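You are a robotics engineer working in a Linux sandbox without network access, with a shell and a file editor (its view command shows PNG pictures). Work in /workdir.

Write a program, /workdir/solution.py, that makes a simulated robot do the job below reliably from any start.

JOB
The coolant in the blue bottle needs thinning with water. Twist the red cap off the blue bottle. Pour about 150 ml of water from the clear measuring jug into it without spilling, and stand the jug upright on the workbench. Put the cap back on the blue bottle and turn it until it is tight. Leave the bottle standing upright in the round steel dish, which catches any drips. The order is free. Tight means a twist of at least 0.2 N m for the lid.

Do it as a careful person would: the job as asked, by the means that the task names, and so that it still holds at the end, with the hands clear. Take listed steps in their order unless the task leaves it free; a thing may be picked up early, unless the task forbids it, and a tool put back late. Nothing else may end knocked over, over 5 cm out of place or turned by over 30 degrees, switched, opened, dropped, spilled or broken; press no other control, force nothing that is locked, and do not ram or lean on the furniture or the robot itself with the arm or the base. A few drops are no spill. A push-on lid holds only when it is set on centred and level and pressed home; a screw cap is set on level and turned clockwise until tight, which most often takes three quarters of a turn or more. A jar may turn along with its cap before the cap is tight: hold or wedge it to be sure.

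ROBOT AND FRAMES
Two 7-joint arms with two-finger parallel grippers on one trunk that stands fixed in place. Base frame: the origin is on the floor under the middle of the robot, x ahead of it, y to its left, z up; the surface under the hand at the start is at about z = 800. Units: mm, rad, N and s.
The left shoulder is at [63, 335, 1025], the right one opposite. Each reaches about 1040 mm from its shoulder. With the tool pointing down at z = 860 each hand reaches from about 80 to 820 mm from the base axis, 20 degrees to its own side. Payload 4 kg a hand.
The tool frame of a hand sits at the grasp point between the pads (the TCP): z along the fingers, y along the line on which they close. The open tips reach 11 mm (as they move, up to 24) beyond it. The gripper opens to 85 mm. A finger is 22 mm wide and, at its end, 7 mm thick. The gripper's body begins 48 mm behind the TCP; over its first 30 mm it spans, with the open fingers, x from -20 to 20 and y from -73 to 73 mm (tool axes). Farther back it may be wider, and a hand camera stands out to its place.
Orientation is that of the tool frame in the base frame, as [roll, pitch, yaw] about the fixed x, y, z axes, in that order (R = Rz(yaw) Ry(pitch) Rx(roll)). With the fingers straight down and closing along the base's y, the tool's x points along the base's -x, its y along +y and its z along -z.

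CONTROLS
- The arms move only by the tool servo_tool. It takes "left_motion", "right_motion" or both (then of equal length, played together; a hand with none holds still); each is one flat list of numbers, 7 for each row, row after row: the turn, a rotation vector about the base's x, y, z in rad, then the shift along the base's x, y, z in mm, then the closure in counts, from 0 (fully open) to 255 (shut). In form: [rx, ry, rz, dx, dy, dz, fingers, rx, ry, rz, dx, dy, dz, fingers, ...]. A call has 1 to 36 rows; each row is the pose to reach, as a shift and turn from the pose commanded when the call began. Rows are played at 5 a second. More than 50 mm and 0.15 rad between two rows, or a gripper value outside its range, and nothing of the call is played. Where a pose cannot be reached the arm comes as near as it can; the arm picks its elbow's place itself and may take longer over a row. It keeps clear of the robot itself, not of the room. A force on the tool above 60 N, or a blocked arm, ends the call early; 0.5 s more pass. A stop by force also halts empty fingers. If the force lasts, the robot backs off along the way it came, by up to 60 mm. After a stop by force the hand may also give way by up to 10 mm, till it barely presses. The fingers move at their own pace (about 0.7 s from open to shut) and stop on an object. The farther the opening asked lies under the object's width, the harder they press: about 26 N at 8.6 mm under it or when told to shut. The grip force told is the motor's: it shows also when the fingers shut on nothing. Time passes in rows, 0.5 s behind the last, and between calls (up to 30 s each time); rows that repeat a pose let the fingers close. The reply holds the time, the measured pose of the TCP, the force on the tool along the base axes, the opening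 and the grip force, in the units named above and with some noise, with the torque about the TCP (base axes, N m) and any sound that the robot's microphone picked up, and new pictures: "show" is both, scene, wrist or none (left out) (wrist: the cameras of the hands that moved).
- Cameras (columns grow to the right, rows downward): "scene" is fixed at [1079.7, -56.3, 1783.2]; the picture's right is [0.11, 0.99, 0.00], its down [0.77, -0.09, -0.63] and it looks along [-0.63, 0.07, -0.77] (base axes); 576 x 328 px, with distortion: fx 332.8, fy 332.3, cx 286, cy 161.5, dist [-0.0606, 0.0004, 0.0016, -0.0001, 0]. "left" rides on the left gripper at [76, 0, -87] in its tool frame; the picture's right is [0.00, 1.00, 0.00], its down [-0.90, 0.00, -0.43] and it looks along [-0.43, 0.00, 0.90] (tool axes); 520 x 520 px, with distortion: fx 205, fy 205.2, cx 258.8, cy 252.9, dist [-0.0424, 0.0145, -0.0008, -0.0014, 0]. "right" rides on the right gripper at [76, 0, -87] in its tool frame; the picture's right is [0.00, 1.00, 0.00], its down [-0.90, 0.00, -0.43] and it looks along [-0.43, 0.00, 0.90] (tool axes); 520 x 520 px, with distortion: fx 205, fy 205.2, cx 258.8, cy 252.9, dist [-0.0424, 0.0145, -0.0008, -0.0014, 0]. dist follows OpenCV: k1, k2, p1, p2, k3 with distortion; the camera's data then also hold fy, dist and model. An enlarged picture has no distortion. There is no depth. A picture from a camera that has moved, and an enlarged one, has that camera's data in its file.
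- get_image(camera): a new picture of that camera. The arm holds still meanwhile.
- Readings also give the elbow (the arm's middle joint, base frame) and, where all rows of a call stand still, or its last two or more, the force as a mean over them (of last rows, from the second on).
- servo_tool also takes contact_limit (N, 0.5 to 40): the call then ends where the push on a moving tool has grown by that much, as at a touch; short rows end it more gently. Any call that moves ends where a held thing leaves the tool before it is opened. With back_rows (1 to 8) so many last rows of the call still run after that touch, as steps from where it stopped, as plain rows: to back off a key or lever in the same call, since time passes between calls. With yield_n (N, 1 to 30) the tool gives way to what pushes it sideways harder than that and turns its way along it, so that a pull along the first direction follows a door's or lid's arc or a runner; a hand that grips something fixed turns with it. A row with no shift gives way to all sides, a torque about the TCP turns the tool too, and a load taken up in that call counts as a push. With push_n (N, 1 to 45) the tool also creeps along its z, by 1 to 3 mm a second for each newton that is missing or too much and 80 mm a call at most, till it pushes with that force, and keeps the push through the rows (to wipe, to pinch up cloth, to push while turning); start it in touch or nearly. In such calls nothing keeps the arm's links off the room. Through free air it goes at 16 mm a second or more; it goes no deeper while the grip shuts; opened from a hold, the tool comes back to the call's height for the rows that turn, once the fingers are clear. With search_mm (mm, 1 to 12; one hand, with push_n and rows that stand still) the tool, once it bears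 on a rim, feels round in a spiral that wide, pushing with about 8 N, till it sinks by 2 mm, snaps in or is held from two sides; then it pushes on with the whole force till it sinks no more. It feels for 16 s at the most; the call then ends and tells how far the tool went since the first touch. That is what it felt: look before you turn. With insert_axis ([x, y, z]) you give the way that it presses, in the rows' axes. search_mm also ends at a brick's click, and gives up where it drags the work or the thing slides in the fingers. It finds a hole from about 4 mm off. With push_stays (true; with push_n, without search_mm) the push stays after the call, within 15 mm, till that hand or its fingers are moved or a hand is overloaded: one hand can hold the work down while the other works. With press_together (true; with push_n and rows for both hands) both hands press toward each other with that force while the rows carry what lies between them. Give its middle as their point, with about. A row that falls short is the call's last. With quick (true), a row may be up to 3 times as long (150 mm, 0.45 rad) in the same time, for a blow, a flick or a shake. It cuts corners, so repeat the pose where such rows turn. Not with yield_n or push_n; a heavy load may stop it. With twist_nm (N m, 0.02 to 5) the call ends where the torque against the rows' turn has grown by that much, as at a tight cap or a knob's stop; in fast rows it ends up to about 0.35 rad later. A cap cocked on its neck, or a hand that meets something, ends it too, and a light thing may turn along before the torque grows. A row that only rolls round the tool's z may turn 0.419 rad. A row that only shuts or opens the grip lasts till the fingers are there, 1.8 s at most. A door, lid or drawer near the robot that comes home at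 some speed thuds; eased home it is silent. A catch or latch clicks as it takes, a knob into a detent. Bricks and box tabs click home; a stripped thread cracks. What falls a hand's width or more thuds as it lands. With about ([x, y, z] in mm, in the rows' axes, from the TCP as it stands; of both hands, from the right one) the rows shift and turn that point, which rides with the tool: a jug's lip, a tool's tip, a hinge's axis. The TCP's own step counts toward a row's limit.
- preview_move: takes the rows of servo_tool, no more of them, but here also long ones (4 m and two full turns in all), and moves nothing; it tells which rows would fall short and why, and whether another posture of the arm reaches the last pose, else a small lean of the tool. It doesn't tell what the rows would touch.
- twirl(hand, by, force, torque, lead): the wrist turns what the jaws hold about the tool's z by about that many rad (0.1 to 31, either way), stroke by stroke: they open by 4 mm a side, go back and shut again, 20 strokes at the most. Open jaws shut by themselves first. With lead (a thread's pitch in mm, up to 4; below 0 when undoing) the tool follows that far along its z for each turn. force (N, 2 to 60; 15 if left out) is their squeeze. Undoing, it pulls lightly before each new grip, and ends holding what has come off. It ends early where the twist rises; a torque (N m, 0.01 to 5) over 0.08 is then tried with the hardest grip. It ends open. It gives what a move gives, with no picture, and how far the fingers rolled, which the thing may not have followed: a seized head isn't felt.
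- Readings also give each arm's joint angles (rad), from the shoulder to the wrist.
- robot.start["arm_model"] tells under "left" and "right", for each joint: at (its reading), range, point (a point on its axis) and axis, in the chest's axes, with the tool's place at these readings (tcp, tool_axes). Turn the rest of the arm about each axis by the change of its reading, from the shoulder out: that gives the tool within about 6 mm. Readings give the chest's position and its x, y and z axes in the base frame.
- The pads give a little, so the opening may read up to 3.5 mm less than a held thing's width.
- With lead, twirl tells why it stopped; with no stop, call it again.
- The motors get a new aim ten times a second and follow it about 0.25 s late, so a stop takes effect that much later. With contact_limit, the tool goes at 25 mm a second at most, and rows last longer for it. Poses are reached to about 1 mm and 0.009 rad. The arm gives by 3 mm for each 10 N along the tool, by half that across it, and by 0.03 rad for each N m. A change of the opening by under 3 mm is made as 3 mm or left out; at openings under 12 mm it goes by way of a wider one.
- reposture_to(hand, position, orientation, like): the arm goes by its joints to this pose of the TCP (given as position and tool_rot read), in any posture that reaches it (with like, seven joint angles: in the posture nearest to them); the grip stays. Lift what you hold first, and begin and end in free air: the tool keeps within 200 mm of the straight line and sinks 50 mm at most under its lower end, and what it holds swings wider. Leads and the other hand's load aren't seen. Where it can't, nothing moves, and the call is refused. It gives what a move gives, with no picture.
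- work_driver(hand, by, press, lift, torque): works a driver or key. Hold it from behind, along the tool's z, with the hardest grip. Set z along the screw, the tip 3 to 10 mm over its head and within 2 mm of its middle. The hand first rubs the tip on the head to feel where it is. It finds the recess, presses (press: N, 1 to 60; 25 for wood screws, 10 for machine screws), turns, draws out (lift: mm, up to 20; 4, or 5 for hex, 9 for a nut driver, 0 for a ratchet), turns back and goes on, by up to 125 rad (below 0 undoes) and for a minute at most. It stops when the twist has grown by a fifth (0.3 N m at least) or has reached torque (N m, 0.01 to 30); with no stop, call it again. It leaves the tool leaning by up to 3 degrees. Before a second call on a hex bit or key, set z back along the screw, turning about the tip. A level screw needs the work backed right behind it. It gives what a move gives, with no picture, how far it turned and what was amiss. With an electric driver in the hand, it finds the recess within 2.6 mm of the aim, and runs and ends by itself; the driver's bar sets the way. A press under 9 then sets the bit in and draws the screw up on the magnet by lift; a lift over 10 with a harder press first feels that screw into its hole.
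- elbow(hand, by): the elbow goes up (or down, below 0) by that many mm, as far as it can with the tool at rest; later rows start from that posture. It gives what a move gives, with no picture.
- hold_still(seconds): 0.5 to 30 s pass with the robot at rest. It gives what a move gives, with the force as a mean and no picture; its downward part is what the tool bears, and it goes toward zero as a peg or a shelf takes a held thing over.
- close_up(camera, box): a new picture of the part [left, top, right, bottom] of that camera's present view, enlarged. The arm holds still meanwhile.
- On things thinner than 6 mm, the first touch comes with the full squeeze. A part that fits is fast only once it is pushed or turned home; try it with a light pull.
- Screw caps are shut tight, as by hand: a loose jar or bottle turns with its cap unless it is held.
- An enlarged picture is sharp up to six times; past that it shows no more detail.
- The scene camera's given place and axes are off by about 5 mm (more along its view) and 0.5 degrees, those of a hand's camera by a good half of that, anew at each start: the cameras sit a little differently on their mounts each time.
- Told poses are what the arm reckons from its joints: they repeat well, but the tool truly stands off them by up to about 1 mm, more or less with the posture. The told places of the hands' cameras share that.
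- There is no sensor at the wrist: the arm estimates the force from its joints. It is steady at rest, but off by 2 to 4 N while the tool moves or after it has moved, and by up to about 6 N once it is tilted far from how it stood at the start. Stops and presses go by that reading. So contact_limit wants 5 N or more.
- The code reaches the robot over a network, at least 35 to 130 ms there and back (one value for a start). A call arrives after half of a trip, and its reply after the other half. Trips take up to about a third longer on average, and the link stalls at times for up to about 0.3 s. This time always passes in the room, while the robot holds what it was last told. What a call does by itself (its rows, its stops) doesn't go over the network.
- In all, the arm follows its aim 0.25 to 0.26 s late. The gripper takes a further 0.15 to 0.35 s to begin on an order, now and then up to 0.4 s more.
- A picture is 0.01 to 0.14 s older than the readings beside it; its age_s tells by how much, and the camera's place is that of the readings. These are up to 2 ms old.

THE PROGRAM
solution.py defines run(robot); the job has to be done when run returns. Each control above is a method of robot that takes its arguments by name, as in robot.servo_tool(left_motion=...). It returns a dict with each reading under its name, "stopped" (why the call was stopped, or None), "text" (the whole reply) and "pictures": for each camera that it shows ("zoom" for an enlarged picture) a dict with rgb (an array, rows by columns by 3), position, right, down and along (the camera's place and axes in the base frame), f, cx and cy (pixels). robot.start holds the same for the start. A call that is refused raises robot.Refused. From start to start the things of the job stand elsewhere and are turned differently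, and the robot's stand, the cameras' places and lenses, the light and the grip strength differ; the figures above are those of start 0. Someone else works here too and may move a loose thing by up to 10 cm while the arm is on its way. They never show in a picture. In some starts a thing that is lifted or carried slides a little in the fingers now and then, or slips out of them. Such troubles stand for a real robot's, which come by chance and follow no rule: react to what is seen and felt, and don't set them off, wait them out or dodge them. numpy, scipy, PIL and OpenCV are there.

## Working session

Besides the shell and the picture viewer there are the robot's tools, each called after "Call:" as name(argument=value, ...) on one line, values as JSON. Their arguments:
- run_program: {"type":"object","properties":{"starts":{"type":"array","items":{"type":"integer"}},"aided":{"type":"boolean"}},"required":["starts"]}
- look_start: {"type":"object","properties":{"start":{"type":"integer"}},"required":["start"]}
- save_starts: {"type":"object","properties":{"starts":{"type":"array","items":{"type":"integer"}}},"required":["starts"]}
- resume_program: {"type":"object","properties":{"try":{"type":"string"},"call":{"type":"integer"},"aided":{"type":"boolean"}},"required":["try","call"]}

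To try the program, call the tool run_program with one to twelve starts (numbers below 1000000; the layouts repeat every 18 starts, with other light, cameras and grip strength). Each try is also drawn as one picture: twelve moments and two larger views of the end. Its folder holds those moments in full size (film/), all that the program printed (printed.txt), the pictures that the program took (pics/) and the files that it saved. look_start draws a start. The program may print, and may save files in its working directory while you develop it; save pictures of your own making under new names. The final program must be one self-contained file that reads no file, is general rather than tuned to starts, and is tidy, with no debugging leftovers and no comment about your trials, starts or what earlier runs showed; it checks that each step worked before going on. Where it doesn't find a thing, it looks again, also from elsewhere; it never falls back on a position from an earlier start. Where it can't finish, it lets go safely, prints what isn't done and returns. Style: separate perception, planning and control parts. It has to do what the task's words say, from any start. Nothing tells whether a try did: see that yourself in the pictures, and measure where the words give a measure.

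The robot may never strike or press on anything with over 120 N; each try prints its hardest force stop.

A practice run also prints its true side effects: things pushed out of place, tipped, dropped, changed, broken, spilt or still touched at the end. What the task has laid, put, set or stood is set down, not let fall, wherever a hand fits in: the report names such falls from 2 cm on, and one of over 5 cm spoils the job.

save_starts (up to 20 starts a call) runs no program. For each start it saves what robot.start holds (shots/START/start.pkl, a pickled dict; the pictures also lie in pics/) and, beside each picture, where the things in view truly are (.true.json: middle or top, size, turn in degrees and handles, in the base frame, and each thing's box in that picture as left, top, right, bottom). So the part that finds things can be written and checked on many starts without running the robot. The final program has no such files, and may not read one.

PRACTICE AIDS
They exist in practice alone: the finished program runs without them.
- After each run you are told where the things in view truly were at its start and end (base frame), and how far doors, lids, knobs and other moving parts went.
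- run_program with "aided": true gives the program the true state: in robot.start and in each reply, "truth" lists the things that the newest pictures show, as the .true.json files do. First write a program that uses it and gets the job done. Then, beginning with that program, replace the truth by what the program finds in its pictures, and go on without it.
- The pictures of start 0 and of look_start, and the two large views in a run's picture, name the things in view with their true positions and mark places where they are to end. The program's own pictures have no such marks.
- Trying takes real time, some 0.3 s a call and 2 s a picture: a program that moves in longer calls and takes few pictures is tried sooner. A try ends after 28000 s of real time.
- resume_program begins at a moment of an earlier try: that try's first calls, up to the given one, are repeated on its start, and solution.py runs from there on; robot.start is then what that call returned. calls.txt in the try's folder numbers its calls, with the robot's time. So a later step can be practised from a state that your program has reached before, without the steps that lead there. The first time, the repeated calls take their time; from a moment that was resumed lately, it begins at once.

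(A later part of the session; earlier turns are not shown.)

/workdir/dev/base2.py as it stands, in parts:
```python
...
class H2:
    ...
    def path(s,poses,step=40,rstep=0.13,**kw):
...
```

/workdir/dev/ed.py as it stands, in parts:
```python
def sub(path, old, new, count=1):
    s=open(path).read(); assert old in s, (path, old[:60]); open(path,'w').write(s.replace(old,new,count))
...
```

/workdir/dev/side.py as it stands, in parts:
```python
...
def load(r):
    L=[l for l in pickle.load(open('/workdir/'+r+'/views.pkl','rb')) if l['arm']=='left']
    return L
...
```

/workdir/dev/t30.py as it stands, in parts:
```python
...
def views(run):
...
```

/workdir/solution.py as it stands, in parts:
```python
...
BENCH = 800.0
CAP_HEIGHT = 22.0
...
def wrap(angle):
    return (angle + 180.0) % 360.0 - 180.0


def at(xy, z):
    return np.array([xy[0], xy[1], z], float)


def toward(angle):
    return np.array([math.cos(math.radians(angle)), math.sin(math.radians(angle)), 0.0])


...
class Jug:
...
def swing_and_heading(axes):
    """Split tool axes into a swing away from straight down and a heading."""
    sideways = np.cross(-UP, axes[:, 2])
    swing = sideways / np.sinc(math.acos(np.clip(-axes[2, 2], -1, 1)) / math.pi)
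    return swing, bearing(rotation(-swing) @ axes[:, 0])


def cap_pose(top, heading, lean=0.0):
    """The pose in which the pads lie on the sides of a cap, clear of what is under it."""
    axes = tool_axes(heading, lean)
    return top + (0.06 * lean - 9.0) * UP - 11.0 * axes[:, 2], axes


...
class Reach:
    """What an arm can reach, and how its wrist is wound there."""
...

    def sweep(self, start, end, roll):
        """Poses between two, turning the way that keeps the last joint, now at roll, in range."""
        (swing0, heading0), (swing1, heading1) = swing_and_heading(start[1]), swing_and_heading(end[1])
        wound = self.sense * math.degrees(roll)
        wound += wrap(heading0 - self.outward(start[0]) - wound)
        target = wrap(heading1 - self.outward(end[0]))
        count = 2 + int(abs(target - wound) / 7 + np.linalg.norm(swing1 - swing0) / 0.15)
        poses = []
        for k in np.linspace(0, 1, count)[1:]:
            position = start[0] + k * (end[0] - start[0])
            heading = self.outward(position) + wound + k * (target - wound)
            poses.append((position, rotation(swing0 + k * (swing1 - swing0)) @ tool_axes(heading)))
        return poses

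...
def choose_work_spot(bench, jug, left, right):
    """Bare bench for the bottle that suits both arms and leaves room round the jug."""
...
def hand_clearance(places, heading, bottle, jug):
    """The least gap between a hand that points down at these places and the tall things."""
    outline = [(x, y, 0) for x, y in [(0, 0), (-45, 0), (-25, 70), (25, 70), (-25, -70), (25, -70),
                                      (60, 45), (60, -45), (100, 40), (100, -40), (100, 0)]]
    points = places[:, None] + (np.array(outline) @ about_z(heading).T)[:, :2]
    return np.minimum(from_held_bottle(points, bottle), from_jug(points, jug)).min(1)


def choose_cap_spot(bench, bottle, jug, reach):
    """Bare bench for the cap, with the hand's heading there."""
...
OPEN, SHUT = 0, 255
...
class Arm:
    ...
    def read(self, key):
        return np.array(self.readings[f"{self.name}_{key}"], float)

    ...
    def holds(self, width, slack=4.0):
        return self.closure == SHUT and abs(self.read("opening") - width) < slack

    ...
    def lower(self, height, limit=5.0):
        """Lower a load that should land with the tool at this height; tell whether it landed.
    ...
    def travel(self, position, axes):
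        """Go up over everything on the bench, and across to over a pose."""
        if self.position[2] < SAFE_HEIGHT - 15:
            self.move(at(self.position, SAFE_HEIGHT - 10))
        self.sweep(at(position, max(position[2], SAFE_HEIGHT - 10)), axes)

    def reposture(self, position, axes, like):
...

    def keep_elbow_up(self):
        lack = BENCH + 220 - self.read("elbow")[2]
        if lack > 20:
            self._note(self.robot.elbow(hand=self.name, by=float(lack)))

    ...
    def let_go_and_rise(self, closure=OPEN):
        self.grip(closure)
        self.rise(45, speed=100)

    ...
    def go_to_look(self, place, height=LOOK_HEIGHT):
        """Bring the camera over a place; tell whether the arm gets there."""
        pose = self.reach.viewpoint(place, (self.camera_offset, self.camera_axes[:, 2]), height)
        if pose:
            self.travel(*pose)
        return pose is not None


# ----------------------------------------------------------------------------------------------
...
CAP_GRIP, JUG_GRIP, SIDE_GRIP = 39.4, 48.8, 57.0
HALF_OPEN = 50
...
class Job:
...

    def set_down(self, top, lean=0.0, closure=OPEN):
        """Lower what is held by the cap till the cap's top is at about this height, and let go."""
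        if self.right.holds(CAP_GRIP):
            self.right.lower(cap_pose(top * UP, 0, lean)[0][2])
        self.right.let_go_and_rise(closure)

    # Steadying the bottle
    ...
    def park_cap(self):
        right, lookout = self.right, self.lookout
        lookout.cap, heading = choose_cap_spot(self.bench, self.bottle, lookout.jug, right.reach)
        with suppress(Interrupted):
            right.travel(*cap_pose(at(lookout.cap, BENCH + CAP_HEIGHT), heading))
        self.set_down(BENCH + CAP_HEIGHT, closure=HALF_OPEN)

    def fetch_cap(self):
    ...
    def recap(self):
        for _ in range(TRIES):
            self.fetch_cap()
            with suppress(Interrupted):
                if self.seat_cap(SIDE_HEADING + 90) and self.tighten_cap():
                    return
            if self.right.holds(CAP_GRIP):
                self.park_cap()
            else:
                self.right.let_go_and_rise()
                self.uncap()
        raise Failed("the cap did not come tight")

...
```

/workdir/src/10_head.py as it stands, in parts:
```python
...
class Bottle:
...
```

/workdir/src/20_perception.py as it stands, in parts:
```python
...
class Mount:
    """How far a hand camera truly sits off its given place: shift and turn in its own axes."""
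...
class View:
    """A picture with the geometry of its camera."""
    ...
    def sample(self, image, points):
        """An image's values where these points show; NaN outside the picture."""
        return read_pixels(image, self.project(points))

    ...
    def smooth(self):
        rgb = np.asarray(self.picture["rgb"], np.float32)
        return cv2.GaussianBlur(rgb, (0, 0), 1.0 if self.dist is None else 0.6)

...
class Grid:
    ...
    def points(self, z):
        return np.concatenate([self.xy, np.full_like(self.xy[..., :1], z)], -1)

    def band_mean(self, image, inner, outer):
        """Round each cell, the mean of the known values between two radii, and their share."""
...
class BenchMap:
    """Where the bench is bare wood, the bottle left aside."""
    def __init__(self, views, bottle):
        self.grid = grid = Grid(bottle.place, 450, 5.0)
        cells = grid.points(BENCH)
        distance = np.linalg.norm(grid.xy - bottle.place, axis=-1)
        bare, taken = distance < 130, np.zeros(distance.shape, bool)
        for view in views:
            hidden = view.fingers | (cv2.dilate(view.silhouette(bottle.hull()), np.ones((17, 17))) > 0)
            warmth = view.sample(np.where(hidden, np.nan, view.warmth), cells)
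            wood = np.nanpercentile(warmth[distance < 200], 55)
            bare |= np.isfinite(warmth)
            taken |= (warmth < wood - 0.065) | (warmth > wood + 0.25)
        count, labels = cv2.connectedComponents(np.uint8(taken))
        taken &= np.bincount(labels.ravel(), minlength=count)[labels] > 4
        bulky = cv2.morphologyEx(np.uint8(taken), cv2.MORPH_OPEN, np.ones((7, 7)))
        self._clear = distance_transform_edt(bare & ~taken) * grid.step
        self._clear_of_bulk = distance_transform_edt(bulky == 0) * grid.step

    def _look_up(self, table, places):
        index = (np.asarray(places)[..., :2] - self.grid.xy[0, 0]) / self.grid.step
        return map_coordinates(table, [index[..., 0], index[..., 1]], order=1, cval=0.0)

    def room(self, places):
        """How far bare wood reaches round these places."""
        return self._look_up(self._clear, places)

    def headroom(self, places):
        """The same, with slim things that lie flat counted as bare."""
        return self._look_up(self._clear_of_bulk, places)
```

```bash
cd /workdir && grep -h "at its end" runs/022*/log.txt runs/019*/log.txt | cut -c1-260; python3 - <<'E'
import pickle, glob, numpy as np
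for k in range(18):
    s=pickle.load(open(f'shots/{k}/start.pkl','rb'))
    print(k, s['right_joint angles'], s['left_joint angles'], s['right_position'], s['left_position'])
for d in sorted(glob.glob('runs/023_*')+glob.glob('runs/024_*')+glob.glob('runs/025_*')):
    try: L=pickle.load(open(d+'/views.pkl','rb'))
    except Exception as e: continue
    q=np.array([v['readings']['right_joint angles'] for v in L])
    print(d, q.min(0).round(2), q.max(0).round(2))
E
```

```text
  [136 t337] servo_tool _exp |  ['right hand out of reach, approached as far as the arm can: row 22 (row 22: joint 4 at its end (1 is at the shoulder); short by 6.0 mm and 0.035 rad)'] R [505.4, -207.9, 1214.2] 48.4
  [114 t272] servo_tool _exp |  ['right hand out of reach, approached as far as the arm can: row 19 (row 19: joint 4 at its end (1 is at the shoulder); short by 4.0 mm and 0.017 rad)'] R [518.3, -258.3, 1210.3] 48.1
  [103 t251] servo_tool _exp |  ['right hand out of reach, approached as far as the arm can: row 19 (row 19: joint 4 at its end (1 is at the shoulder); short by 7.0 mm and 0.052 rad)'] R [530.2, -264.3, 1209.0] 50.0
  [104 t244] servo_tool _exp |  ['right hand out of reach, approached as far as the arm can: row 18 (row 18: joint 4 at its end (1 is at the shoulder); short by 4.0 mm and 0.035 rad)'] R [525.7, -258.8, 1210.0] 49.6
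  [101 t246] servo_tool _exp |  ['right hand out of reach, approached as far as the arm can: row 19 (row 19: joint 4 at its end (1 is at the shoulder); short by 4.0 mm and 0.035 rad)'] R [539.7, -261.7, 1210.4] 50.0
  [104 t251] servo_tool _exp |  ['right hand out of reach, approached as far as the arm can: row 20 (row 20: joint 4 at its end (1 is at the shoulder); short by 6.0 mm and 0.035 rad)'] R [504.2, -259.2, 1215.8] 48.1
  [35 t60] servo_tool _servo<_play<follow<sweep |  ['right hand out of reach, approached as far as the arm can: row 3 (row 3: joint 6 at its end (1 is at the shoulder); short by 6.0 mm and 0.017 rad)'] R [488.3, 70.5, 1149.5] 85.2
  [36 t60] servo_tool _servo<_play<follow<sweep |  ['right hand out of reach, approached as far as the arm can: row 5 (row 5: joint 6 at its end (1 is at the shoulder); short by 26.0 mm and 0.105 rad)'] R [479.6, 22.0, 1184.7] 85.3
  [35 t60] servo_tool _servo<_play<follow<sweep |  ['right hand out of reach, approached as far as the arm can: row 4 (row 4: joint 6 at its end (1 is at the shoulder); short by 14.0 mm and 0.052 rad)'] R [490.1, 29.8, 1169.3] 85.2
  [35 t68] servo_tool _servo<_play<follow<sweep |  ['right hand out of reach, approached as far as the arm can: row 5 (row 5: joint 6 at its end (1 is at the shoulder); short by 18.0 mm and 0.087 rad)'] R [485.6, 22.4, 1192.1] 85.2
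  [35 t62] servo_tool _servo<_play<follow<sweep |  ['right hand out of reach, approached as far as the arm can: row 5 (row 5: joint 6 at its end (1 is at the shoulder); short by 29.0 mm and 0.105 rad)'] R [489.0, 22.3, 1182.1] 85.3
  [35 t63] servo_tool _servo<_play<follow<sweep |  ['right hand out of reach, approached as far as the arm can: row 5 (row 5: joint 6 at its end (1 is at the shoulder); short by 25.0 mm and 0.105 rad)'] R [477.3, 22.8, 1185.0] 85.1
0 [0.483, 0.026, -0.021, 1.227, 0.0, 1.888, 2.637] [0.552, 0.211, -0.143, 1.014, 0.031, 1.918, 2.463] [330.4, -179.6, 1233.9] [363.1, 97.7, 1233.9]
1 [0.545, 0.155, -0.082, 1.086, 0.012, 1.902, 2.52] [0.513, 0.089, -0.049, 1.161, 0.005, 1.892, 2.581] [355.4, -122.7, 1233.4] [343.9, 152.3, 1233.9]
2 [0.503, 0.087, -0.059, 1.162, 0.005, 1.892, 2.583] [0.628, 0.232, -0.059, 0.984, 0.014, 1.925, 2.461] [343.7, -153.3, 1234.0] [365.8, 86.5, 1234.2]
3 [0.668, 0.253, 0.009, 0.859, -0.002, 2.026, 2.482] [0.457, 0.101, -0.108, 1.063, 0.012, 1.974, 2.583] [365.3, -89.9, 1261.9] [342.2, 156.5, 1258.1]
4 [1.41, -0.101, 0.846, 1.318, 0.079, 1.892, 2.599] [0.635, 0.239, -0.058, 0.974, 0.014, 1.927, 2.456] [312.9, -209.2, 1233.7] [366.8, 83.2, 1234.0]
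5 [1.511, -0.218, 0.82, 1.372, 0.169, 1.911, 2.496] [0.813, 0.407, 0.042, 0.73, -0.019, 2.005, 2.361] [295.4, -232.8, 1234.3] [376.2, 6.7, 1234.2]
6 [0.499, 0.009, 0.012, 1.246, 0.0, 1.888, 2.653] [0.635, 0.241, -0.059, 0.974, 0.016, 1.927, 2.454] [326.2, -186.9, 1233.9] [367.0, 82.8, 1233.9]
7 [0.496, 0.012, 0.005, 1.243, 0.002, 1.888, 2.649] [0.482, 0.182, -0.194, 1.054, 0.037, 1.909, 2.48] [327.2, -185.9, 1234.2] [358.7, 112.9, 1233.9]
8 [0.485, 0.017, 0.005, 1.159, 0.0, 1.963, 2.66] [0.487, 0.166, -0.166, 1.073, 0.028, 1.908, 2.501] [324.3, -191.3, 1256.7] [356.1, 120.0, 1234.0]
9 [1.272, -0.126, 0.714, 1.34, 0.086, 1.895, 2.606] [0.841, 0.374, 0.138, 0.782, -0.052, 1.99, 2.407] [305.1, -220.6, 1233.7] [375.5, 21.2, 1234.1]
10 [1.902, -0.18, 1.175, 1.304, 0.175, 1.901, 2.464] [0.614, 0.215, -0.058, 1.007, 0.012, 1.918, 2.475] [318.7, -200.6, 1233.8] [364.4, 94.1, 1234.1]
11 [0.557, 0.094, -0.002, 1.154, 0.0, 1.894, 2.583] [0.436, 0.049, -0.093, 1.204, 0.003, 1.888, 2.615] [345.5, -149.7, 1234.2] [335.3, 170.0, 1234.0]
12 [0.524, 0.119, -0.068, 1.127, 0.009, 1.897, 2.555] [0.581, 0.222, -0.115, 1.0, 0.026, 1.92, 2.457] [349.1, -139.9, 1233.8] [364.3, 92.3, 1234.1]
13 [0.546, 0.138, -0.063, 1.101, 0.009, 1.901, 2.538] [0.538, 0.079, -0.01, 1.171, 0.0, 1.892, 2.594] [352.8, -130.2, 1234.4] [341.9, 156.1, 1234.0]
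14 [0.733, -0.024, 0.257, 1.278, 0.007, 1.888, 2.669] [0.51, 0.176, -0.152, 1.058, 0.028, 1.909, 2.491] [319.9, -198.1, 1234.0] [358.4, 114.2, 1234.3]
15 [1.557, -0.155, 0.916, 1.255, 0.136, 1.983, 2.546] [0.611, 0.262, -0.12, 0.948, 0.033, 1.934, 2.428] [301.6, -225.1, 1257.0] [368.8, 74.3, 1233.8]
16 [1.496, -0.206, 0.82, 1.368, 0.161, 1.911, 2.51] [0.663, 0.281, -0.066, 0.918, 0.021, 1.943, 2.423] [296.0, -231.9, 1234.0] [370.8, 64.9, 1234.5]
17 [1.487, -0.192, 0.824, 1.361, 0.15, 1.906, 2.522] [0.646, 0.325, -0.157, 0.86, 0.054, 1.96, 2.37] [298.6, -227.6, 1234.1] [373.2, 46.6, 1233.7]
runs/023_start108 [-0.16 -0.62 -0.5   0.27 -0.1   0.99 -1.52] [0.79 0.93 0.16 2.09 0.99 2.01 1.4 ]
runs/023_start109 [ 0.09  0.08 -0.37  0.47 -0.26  0.96 -2.16] [0.91 0.86 0.45 1.64 0.88 1.84 1.5 ]
runs/023_start110 [ 0.18 -0.11 -0.5   0.41 -0.18  0.82 -1.52] [1.1  0.86 0.46 1.82 0.46 1.92 2.89]
runs/023_start111 [-0.52 -0.46 -0.65  0.19 -0.34  0.89 -2.64] [0.82 0.95 0.72 2.04 0.72 2.05 1.41]
runs/023_start112 [ 0.24  0.12  0.2   0.43 -0.78  0.72 -1.25] [1.46 0.88 1.24 1.66 0.49 1.87 1.78]
runs/023_start113 [ 0.19 -0.26  0.04  0.45 -0.48  0.67 -1.91] [1.4  0.86 0.88 1.91 0.28 1.92 1.64]
runs/023_start114 [ 0.08 -0.15 -0.52  0.42 -0.08  0.8  -1.52] [1.01 0.86 0.32 1.86 0.58 1.88 2.39]
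runs/023_start115 [-0.01 -0.3  -0.63  0.31 -0.17  0.75 -2.29] [0.85 0.95 0.31 2.   1.06 2.   1.44]
runs/023_start116 [ 0.01 -0.16 -0.1   0.35 -0.4   0.76 -1.29] [1.   0.88 0.77 1.84 0.55 1.96 1.76]
runs/023_start117 [ 0.1  -0.49 -0.27  0.52 -0.6   0.71 -2.16] [1.56 0.83 1.32 2.02 0.42 1.86 1.7 ]
runs/023_start118 [ 0.11 -0.3  -0.25  0.56 -0.4   0.69 -2.13] [1.4  0.81 0.95 1.92 0.28 1.83 1.84]
runs/023_start119 [ 0.13 -0.18 -0.57  0.42 -0.13  0.81 -1.54] [0.88 0.86 0.21 1.88 0.89 1.9  1.52]Traceback (most recent call last):
  File "<stdin>", line 9, in <module>
    return umr_minimum(a, axis, None, out, keepdims, initial, where)
ValueError: zero-size array to reduction operation minimum which has no identity
```

```bash
cd /workdir && ./build.sh final >/dev/null; cat build.sh; cat > dev/t31.py <<'E'
import sys, pickle, numpy as np, cv2
sys.path.insert(0,'/workdir')
import importlib, solution as S
d=sys.argv[1]
L=pickle.load(open(d+'/views.pkl','rb'))
vs=[v for v in L if v['kind']=='look' and v['tag'].startswith('bring_bottle')]
v=vs[-1]
m=S.Mount(); m.error=v['mount']
view=S.View(v['pic'],m)
B=v['truth']['coolant bottle']
bottle=S.Bottle(np.array(B['centre'][:2]),B['yaw'])
bm=S.BenchMap([view],bottle)
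g=bm.grid
top=np.stack([view.sample(view.smooth[...,k],g.points(800)) for k in range(3)],-1)
top=np.nan_to_num(top).astype(np.uint8)
cl=np.clip(bm._clear*3,0,255).astype(np.uint8)
im=np.hstack([top,np.dstack([cl]*3)])
im=cv2.resize(im,None,fx=3,fy=3,interpolation=cv2.INTER_NEAREST)
raw=cv2.resize(np.array(v['pic']['rgb']),(543,543))
cv2.imwrite('v/a.png',np.hstack([raw,im])[...,::-1])
print(bm.room(np.array([[593,-61.]])), {k:t['centre'] for k,t in v['truth'].items()})
E
python3 dev/t31.py runs/025_start122
```

```text
#!/bin/sh
cd /workdir
if [ "$1" = final ]; then cat src/[1-5]0_*.py > solution.py; else cat src/[1-5]0_*.py src/90_dev.py $2 > solution.py; fi
python3 -c "import solution"Traceback (most recent call last):
  File "/workdir/dev/t31.py", line 21, in <module>
    print(bm.room(np.array([[593,-61.]])), {k:t['centre'] for k,t in v['truth'].items()})
                                              ~^^^^^^^^^^
KeyError: 'centre'
```

View /workdir/v/a.png

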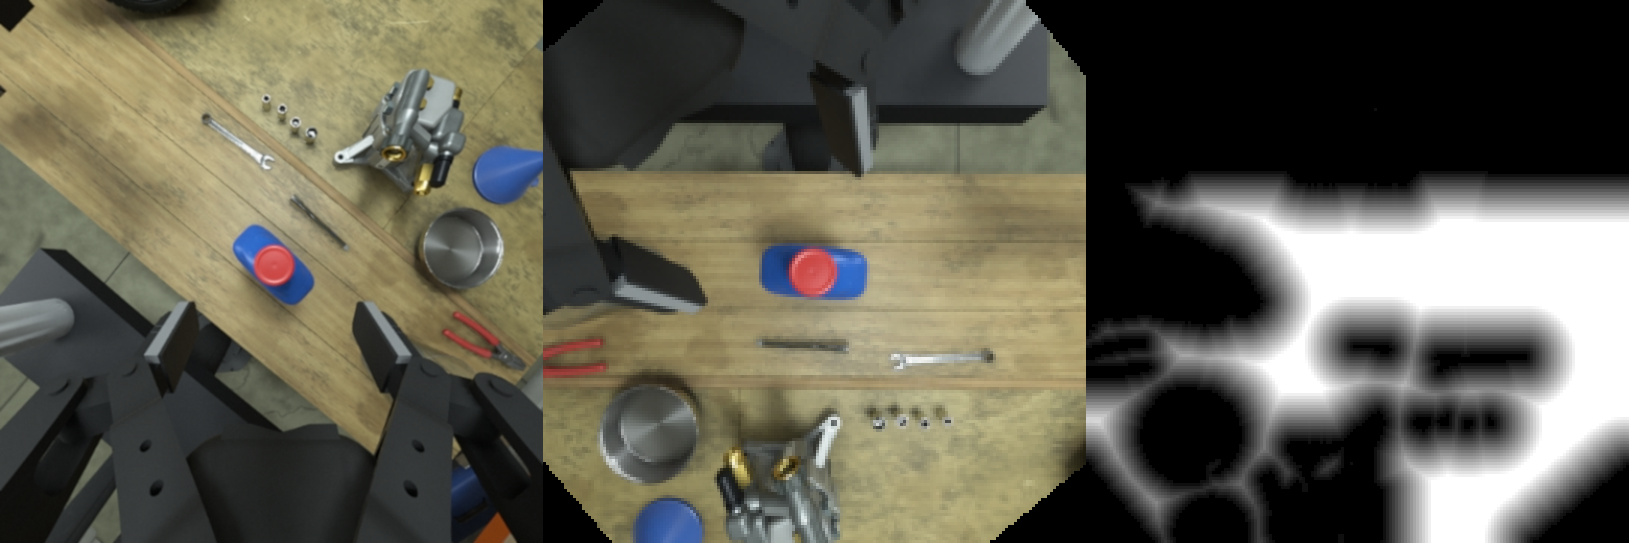

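```bash
cd /workdir && cat > dev/t32.py <<'E'
import sys, pickle, glob, numpy as np, cv2
sys.path.insert(0,'/workdir')
import solution as S
rows=[]
for d in sys.argv[1:]:
    L=pickle.load(open(d+'/views.pkl','rb'))
    v=[v for v in L if v['kind']=='look' and v['tag'].startswith('bring_bottle')][-1]
    m=S.Mount(); m.error=v['mount']
    view=S.View(v['pic'],m)
    B=v['truth']['coolant bottle']
    bottle=S.Bottle(np.array(B['centre'][:2]),B['yaw'])
    bm=S.BenchMap([view],bottle)
    g=bm.grid
    top=np.nan_to_num(np.stack([view.sample(view.smooth[...,k],g.points(800)) for k in range(3)],-1)).astype(np.uint8)
    light=np.nan_to_num(view.sample(view.light,g.points(800)),nan=3).astype(np.float32)
    med=cv2.medianBlur(np.uint8(light*40),13)/40
    diff=np.clip(128+(light-med)*250,0,255).astype(np.uint8)
    w=np.nan_to_num(view.sample(view.warmth,g.points(800)))
    wd=np.clip(128+(w-np.median(w[75:105,70:110]))*1000,0,255).astype(np.uint8)
    t2=top.copy(); t2[bm._clear==0]=(255,0,255)
    t3=top.copy(); t3[np.abs(light-med)>0.25]=(0,255,255)
    rows.append(np.hstack([x[50:150] for x in (top,np.dstack([diff]*3),np.dstack([wd]*3),t2,t3)]))
im=cv2.resize(np.vstack(rows),None,fx=2,fy=2,interpolation=cv2.INTER_NEAREST)
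cv2.imwrite('v/a.png',im[...,::-1])
E
python3 dev/t32.py runs/025_start122 runs/023_start108 runs/023_start110 runs/023_start112 runs/023_start114 runs/023_start117
```

```text
(no output)
```

View /workdir/v/a.png

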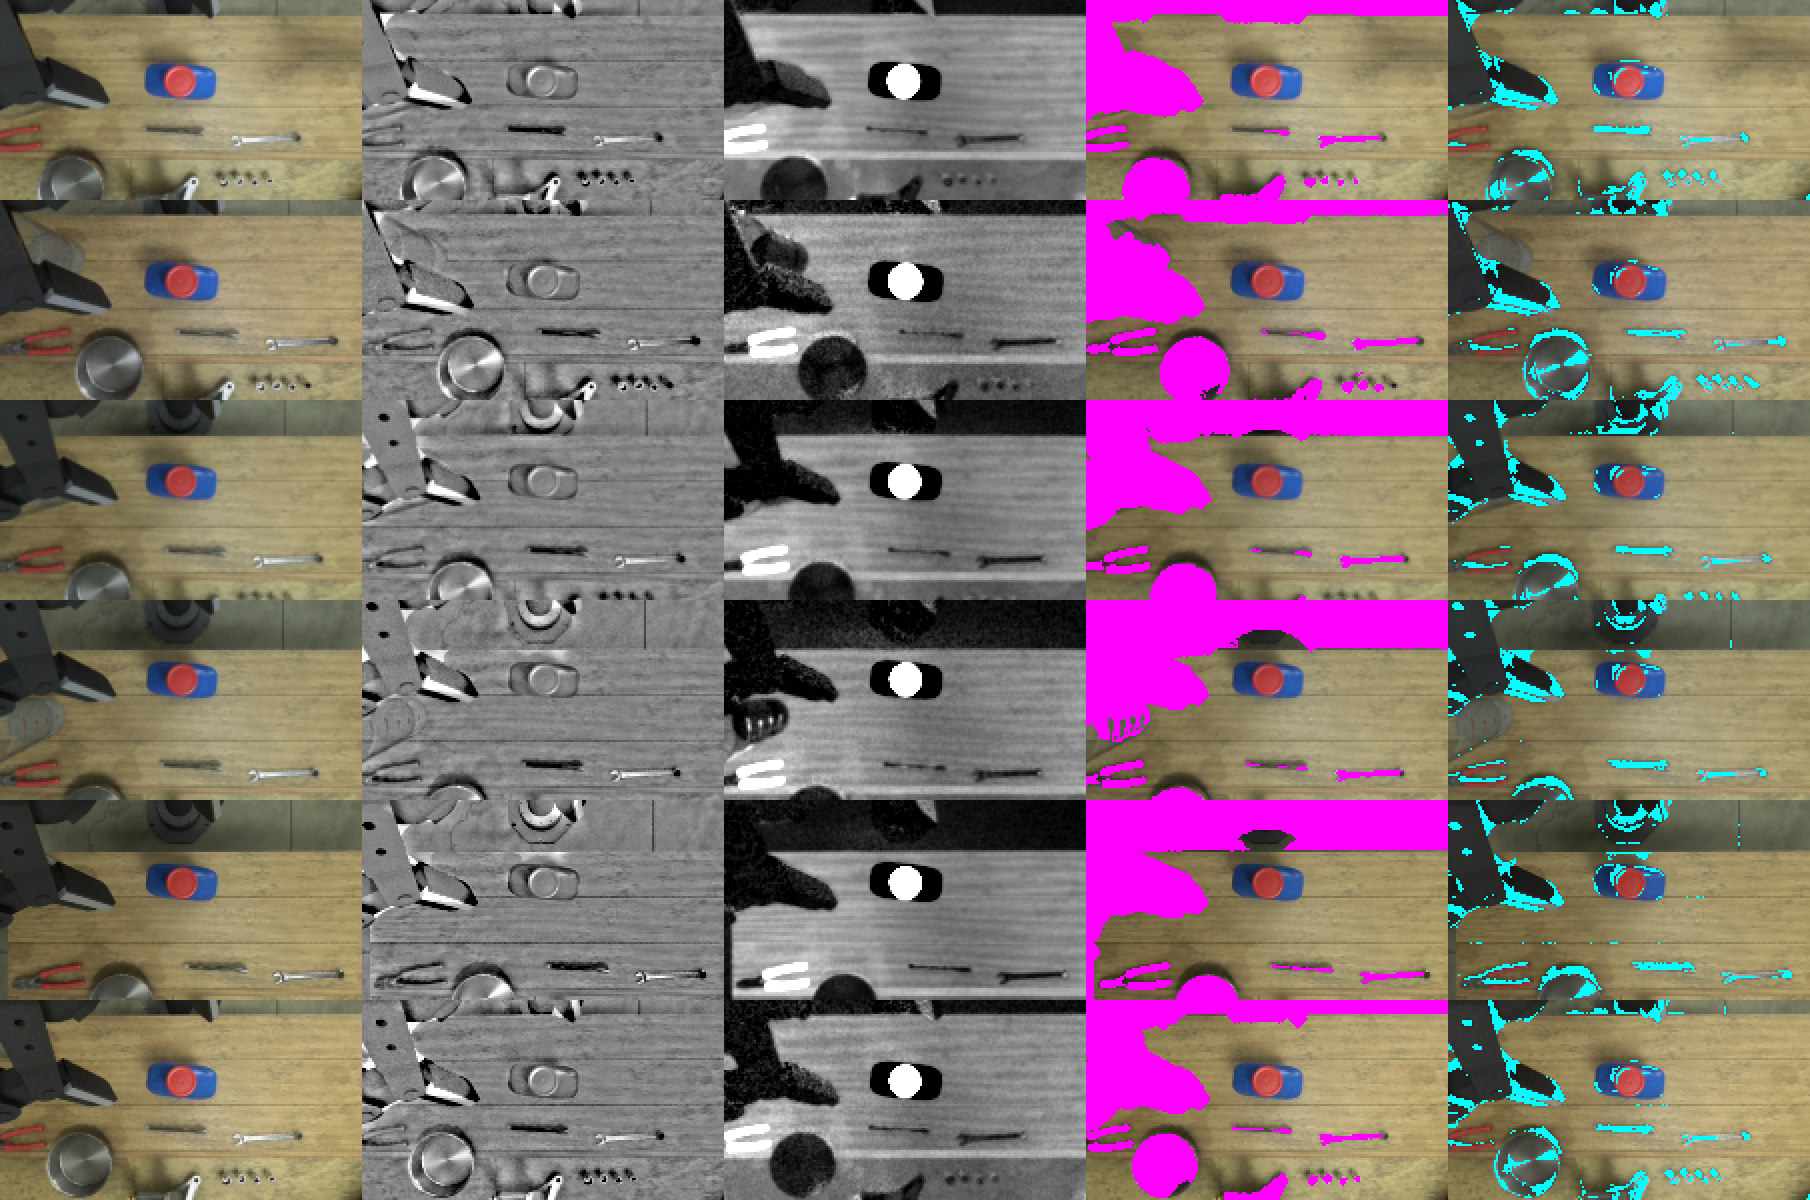

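```bash
cd /workdir/dev && cat ed.py && python3 - <<'E'
from ed import *
sub(P, '''            taken |= (warmth < wood - 0.065) | (warmth > wood + 0.25)
''', '''            light = view.sample(np.where(hidden, np.nan, view.light), cells)
            dark = cv2.morphologyEx(np.uint8(light < grid.band_mean(light, 10, 30)[0] - 0.25), cv2.MORPH_OPEN, np.ones((2, 2)))
            taken |= (warmth < wood - 0.065) | (warmth > wood + 0.25) | (dark > 0)
''')
sub(P, '''    def headroom(self, places):
        """The same, with slim things that lie flat counted as bare."""
        return self._look_up(self._clear_of_bulk, places)
''', '''    def headroom(self, places):
        """The same, with slim things that lie flat counted as bare."""
        return self._look_up(self._clear_of_bulk, places)

    def rule_out(self, place):
        self._clear = np.minimum(self._clear, np.linalg.norm(self.grid.xy - place, axis=-1))
''')
E
cd .. && ./build.sh final && sed -i 's/t3\[np.abs(light-med)>0.25\]=(0,255,255)/t3[bm._clear<45]\/\/=2/' dev/t32.py && python3 dev/t32.py runs/025_start122 runs/023_start108 runs/023_start110 runs/023_start112 runs/023_start114 runs/023_start117
```

```text
def sub(path, old, new, count=1):
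    s=open(path).read(); assert old in s, (path, old[:60]); open(path,'w').write(s.replace(old,new,count))
def cut(path, start, end, new=''):
    s=open(path).read(); i=s.index(start); j=s.index(end,i) if end else len(s); open(path,'w').write(s[:i]+new+s[j:])
H,P,N,C,J,D=['/workdir/src/'+n for n in ('10_head.py','20_perception.py','30_planning.py','40_control.py','50_job.py','90_dev.py')]
```

View /workdir/v/a.png

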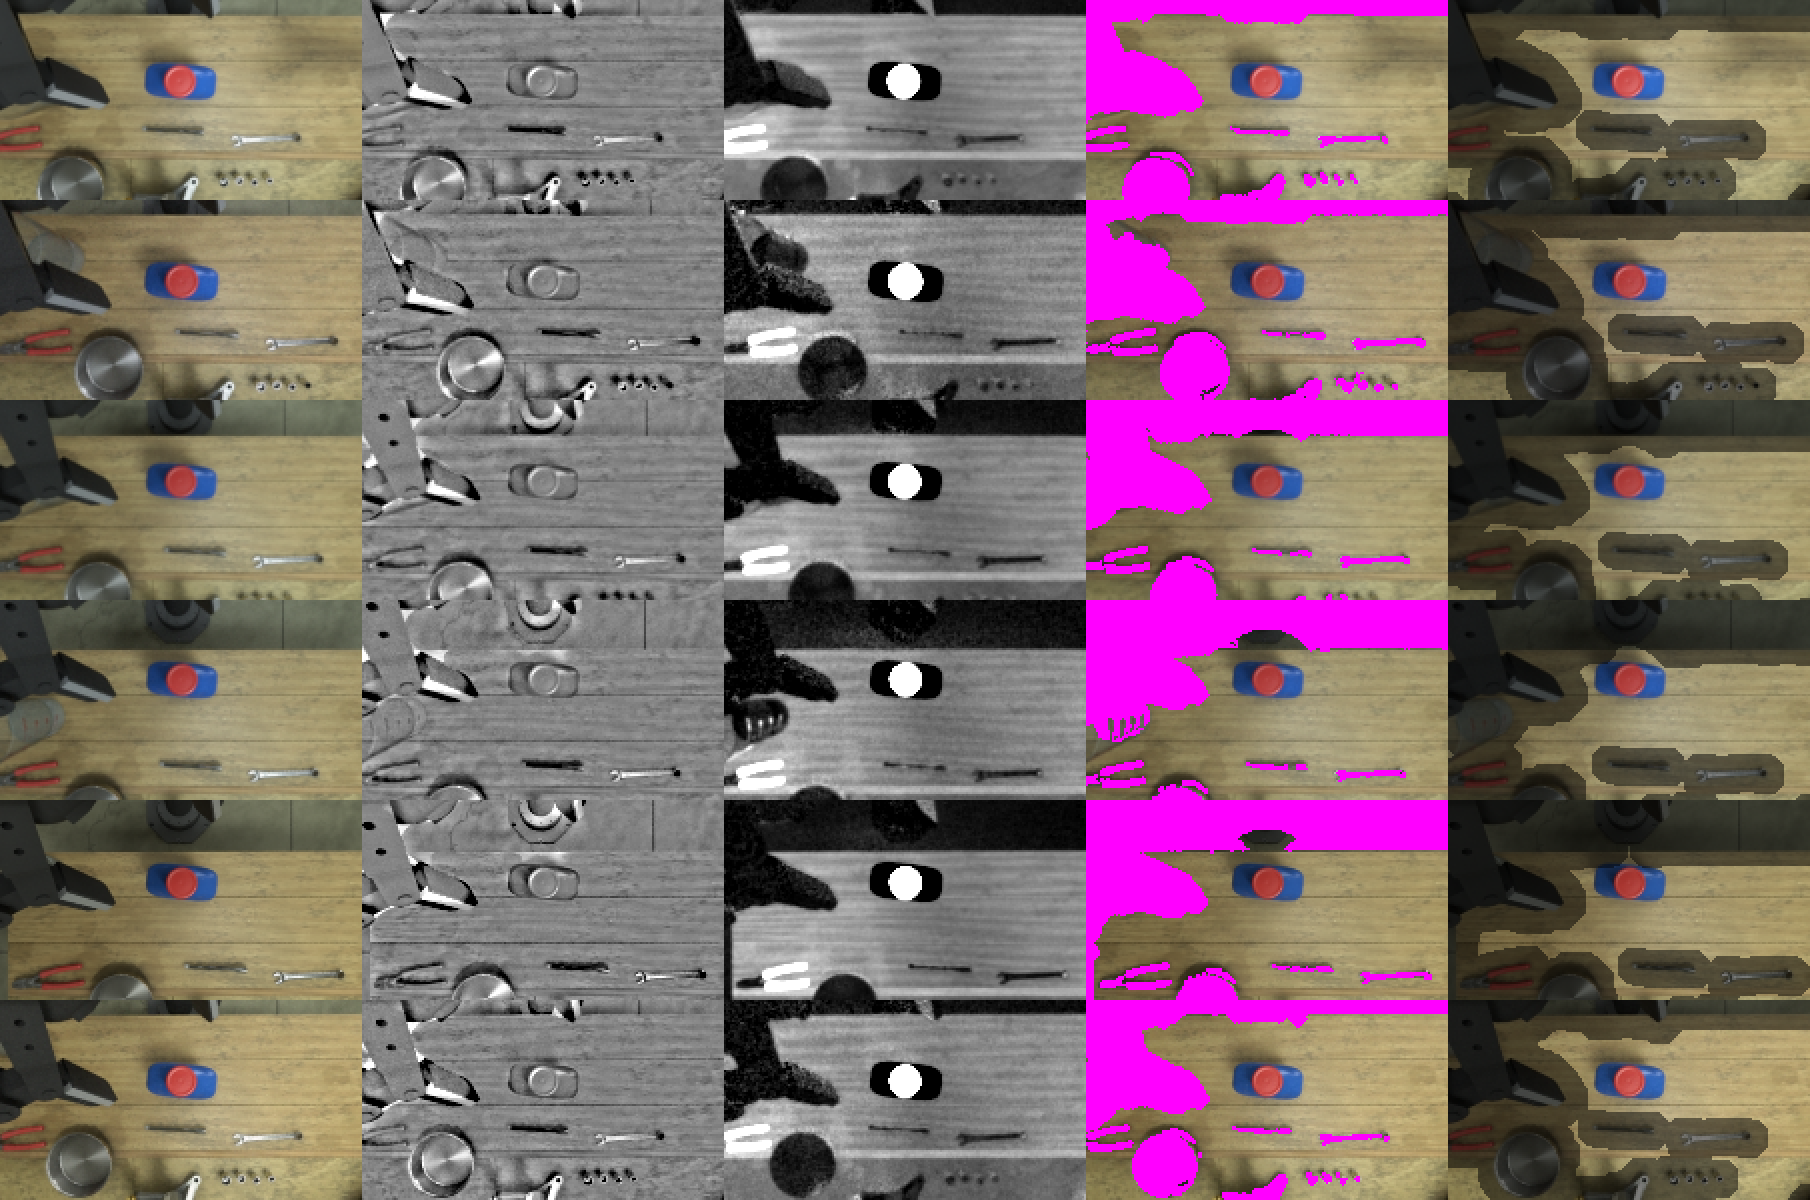

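```bash
cd /workdir/dev && python3 - <<'E'
from ed import *
sub(N, '''    def sweep(self, start, end, roll):''', '''    def plain_posture(self, joints, position, axes):
        """Joint angles near these with the whole arm in one upright plane; None if it is nearly so."""
        if abs(joints[2]) < 0.35:
            return None
        outward = math.radians(self.outward(position))
        ahead = math.cos(joints[0] - self.sense * outward)
        wound = math.radians(wrap(swing_and_heading(axes)[1] - self.outward(position)))
        return self.sense * outward, joints[1] * ahead, 0.0, joints[3], 0.0, joints[5], self.sense * wound

    def sweep(self, start, end, roll):''')
sub(C, '''        if pose:
            self.travel(*pose)
        return pose is not None
''', '''        if pose:
            self.travel(*pose)
            self.untwist()
        return pose is not None
''')
sub(C, '''    def keep_elbow_up(self):''', '''    def untwist(self):
        """Undo the twist that creeps into the upper arm and would bring the shoulder to its stop."""
        posture = self.reach.plain_posture(self.read("joint angles"), *self.pose)
        if posture:
            with suppress(self.robot.Refused):
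                self.reposture(*self.pose, posture)

    def keep_elbow_up(self):''')
sub(J, '''        right, lookout = self.right, self.lookout
        lookout.cap, heading = choose_cap_spot(self.bench, self.bottle, lookout.jug, right.reach)
        with suppress(Interrupted):
            right.travel(*cap_pose(at(lookout.cap, BENCH + CAP_HEIGHT), heading))
        self.set_down(BENCH + CAP_HEIGHT, closure=HALF_OPEN)
''', '''        """Lay the held cap on the bench; where it lands too high, choose another place."""
        right, lookout = self.right, self.lookout
        for _ in range(3):
            lookout.cap, heading = choose_cap_spot(self.bench, self.bottle, lookout.jug, right.reach)
            position, axes = cap_pose(at(lookout.cap, BENCH + CAP_HEIGHT), heading)
            with suppress(Interrupted):
                right.travel(position, axes)
            if not right.holds(CAP_GRIP) or not right.lower(position[2]) or right.position[2] < position[2] + 7:
                break
            self.bench.rule_out(lookout.cap)
        right.let_go_and_rise(HALF_OPEN)
''')
sub(J, '''    def set_down(self, top, lean=0.0, closure=OPEN):
        """Lower what is held by the cap till the cap's top is at about this height, and let go."""''', '''    def set_down(self, top, lean):
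        """Lower the held bottle till its top is at about this height, and let go."""''')
sub(J, '''        self.right.let_go_and_rise(closure)
''', '''        self.right.let_go_and_rise()
''')
E
cd .. && ./build.sh final && cat > dev/t33.py <<'E'
import sys, pickle, glob, numpy as np, cv2
sys.path.insert(0,'/workdir')
import solution as S
for d in sys.argv[1:]:
    L=pickle.load(open(d+'/views.pkl','rb'))
    k=int(d.split('start')[1])%18
    st=pickle.load(open(f'shots/{k}/start.pkl','rb'))
    left,right=S.Reach(st,'left'),S.Reach(st,'right')
    vs=[v for v in L if v['kind']=='look' and v['tag'].startswith('bring_bottle')]
    def mk(v):
        m=S.Mount(); m.error=v['mount']; return S.View(v['pic'],m)
    def bot(v):
        B=v['truth']['coolant bottle']; return S.Bottle(np.array(B['centre'][:2]),B['yaw'])
    J=vs[0]['truth']['measuring jug']; yaw=J['yaw']+180
    jug=S.Jug(np.array(J['centre'][:2])+14*S.toward(yaw)[:2],yaw,1)
    bm=S.BenchMap([mk(vs[0]),mk(vs[1])],bot(vs[0]))
    spot=S.choose_work_spot(bm,jug,left,right)
    b=bot(vs[-1]); bm2=S.BenchMap([mk(vs[-1])],b)
    out=[]
    for i in range(3):
        try:
            c,h=S.choose_cap_spot(bm2,b,jug,right)
            out.append(f"{c.round()} h{h:.0f} room {bm2.room(c[None])[0]:.0f} hand {S.hand_clearance(c[None],h,b,jug)[0]:.0f}")
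            bm2.rule_out(c)
        except S.Failed as e: out.append('FAIL')
    print(d[-3:],spot.round(),round(bm.room(spot[None])[0]),b.place,' | '.join(out))
E
python3 dev/t33.py runs/023_start1?? runs/025_start12?
```

```text
108 [480.  40.] 118 [479.  39.] [589. -31.] h-49 room 62 hand 46 | [ 389. -101.] h101 room 60 hand 35 | [569. -71.] h-64 room 45 hand 49
109 [490.  40.] 74 [487.  38.] [607. -72.] h56 room 65 hand 46 | [577. -22.] h-49 room 58 hand 27 | [ 627. -132.] h26 room 60 hand 8
110 [480.  20.] 117 [480.  18.] [590. -62.] h-50 room 75 hand 52 | [ 610. -122.] h-80 room 63 hand 53 | [ 620. -222.] h40 room 58 hand 44
111 [490.  20.] 73 [488.  19.] [598. -61.] h-51 room 86 hand 52 | [ 618. -121.] h39 room 63 hand 61 | [ 648. -181.] h84 room 67 hand 33
112 [490.  30.] 78 [491.  30.] [591. -70.] h-5 room 78 hand 50 | [ 611. -130.] h-5 room 61 hand 53 | [ 651. -190.] h40 room 72 hand 34
113 [480.  20.] 120 [480.  19.] [590. -61.] h-50 room 60 hand 51 | [ 610. -121.] h-95 room 63 hand 67 | [ 430. -121.] h-95 room 60 hand 44
114 [490.  20.] 71 [490.  19.] [600. -61.] h-51 room 86 hand 52 | [ 630. -121.] h-96 room 67 hand 51 | [ 640. -181.] h-66 room 61 hand 54
115 [480.  20.] 118 [478.  20.] [ 378. -110.] h-95 room 60 hand 50 | [ 388. -170.] h100 room 60 hand 51 | [578. -30.] h-35 room 60 hand 32
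116 [490. -30.] 79 [490. -29.] [610. -79.] h-25 room 64 hand 49 | [ 580. -139.] h-70 room 64 hand 48 | [ 610. -279.] h50 room 60 hand 53
117 [480.  20.] 119 [482.  18.] [ 412. -122.] h-95 room 71 hand 56 | [ 382. -172.] h-35 room 58 hand 54 | [ 602. -122.] h-95 room 50 hand 62
118 [480.  20.] 124 [478.  22.] [ 438. -128.] h-80 room 60 hand 53 | [ 378. -118.] h-95 room 60 hand 60 | [ 398. -178.] h-95 room 63 hand 88
119 [470.  90.] 133 [467.  87.] [377. -53.] h106 room 60 hand 37 | [547.  -3.] h-59 room 60 hand 30 | [ 627. -113.] h-89 room 47 hand 69
120 [480.  20.] 140 [481.  19.] [591. -61.] h-50 room 72 hand 52 | [ 601. -121.] h-65 room 58 hand 60 | [ 441. -101.] h-80 room 64 hand 26
121 [490.  40.] 76 [493.  40.] [603. -60.] h-49 room 78 hand 55 | [ 623. -120.] h41 room 62 hand 47 | [ 653. -220.] h26 room 72 hand 26
122 [480.  20.] 128 [481.  20.] [ 381. -130.] h145 room 65 hand 51 | [ 611. -130.] h-65 room 61 hand 53 | [ 371. -190.] h160 room 60 hand 36
123 [480.  20.] 120 [482.  21.] [582. -79.] h-5 room 62 hand 51 | [ 442. -129.] h-80 room 60 hand 53 | [ 382. -109.] h-95 room 63 hand 51
124 [480.  20.] 114 [481.  18.] [591. -62.] h-50 room 60 hand 51 | [ 601. -122.] h-95 room 61 hand 61 | [ 421. -122.] h-95 room 55 hand 51
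125 [480.  20.] 94 [478.  22.] [588. -58.] h-50 room 69 hand 51 | [ 608. -118.] h-95 room 63 hand 67 | [ 628. -178.] h-95 room 63 hand 81
```

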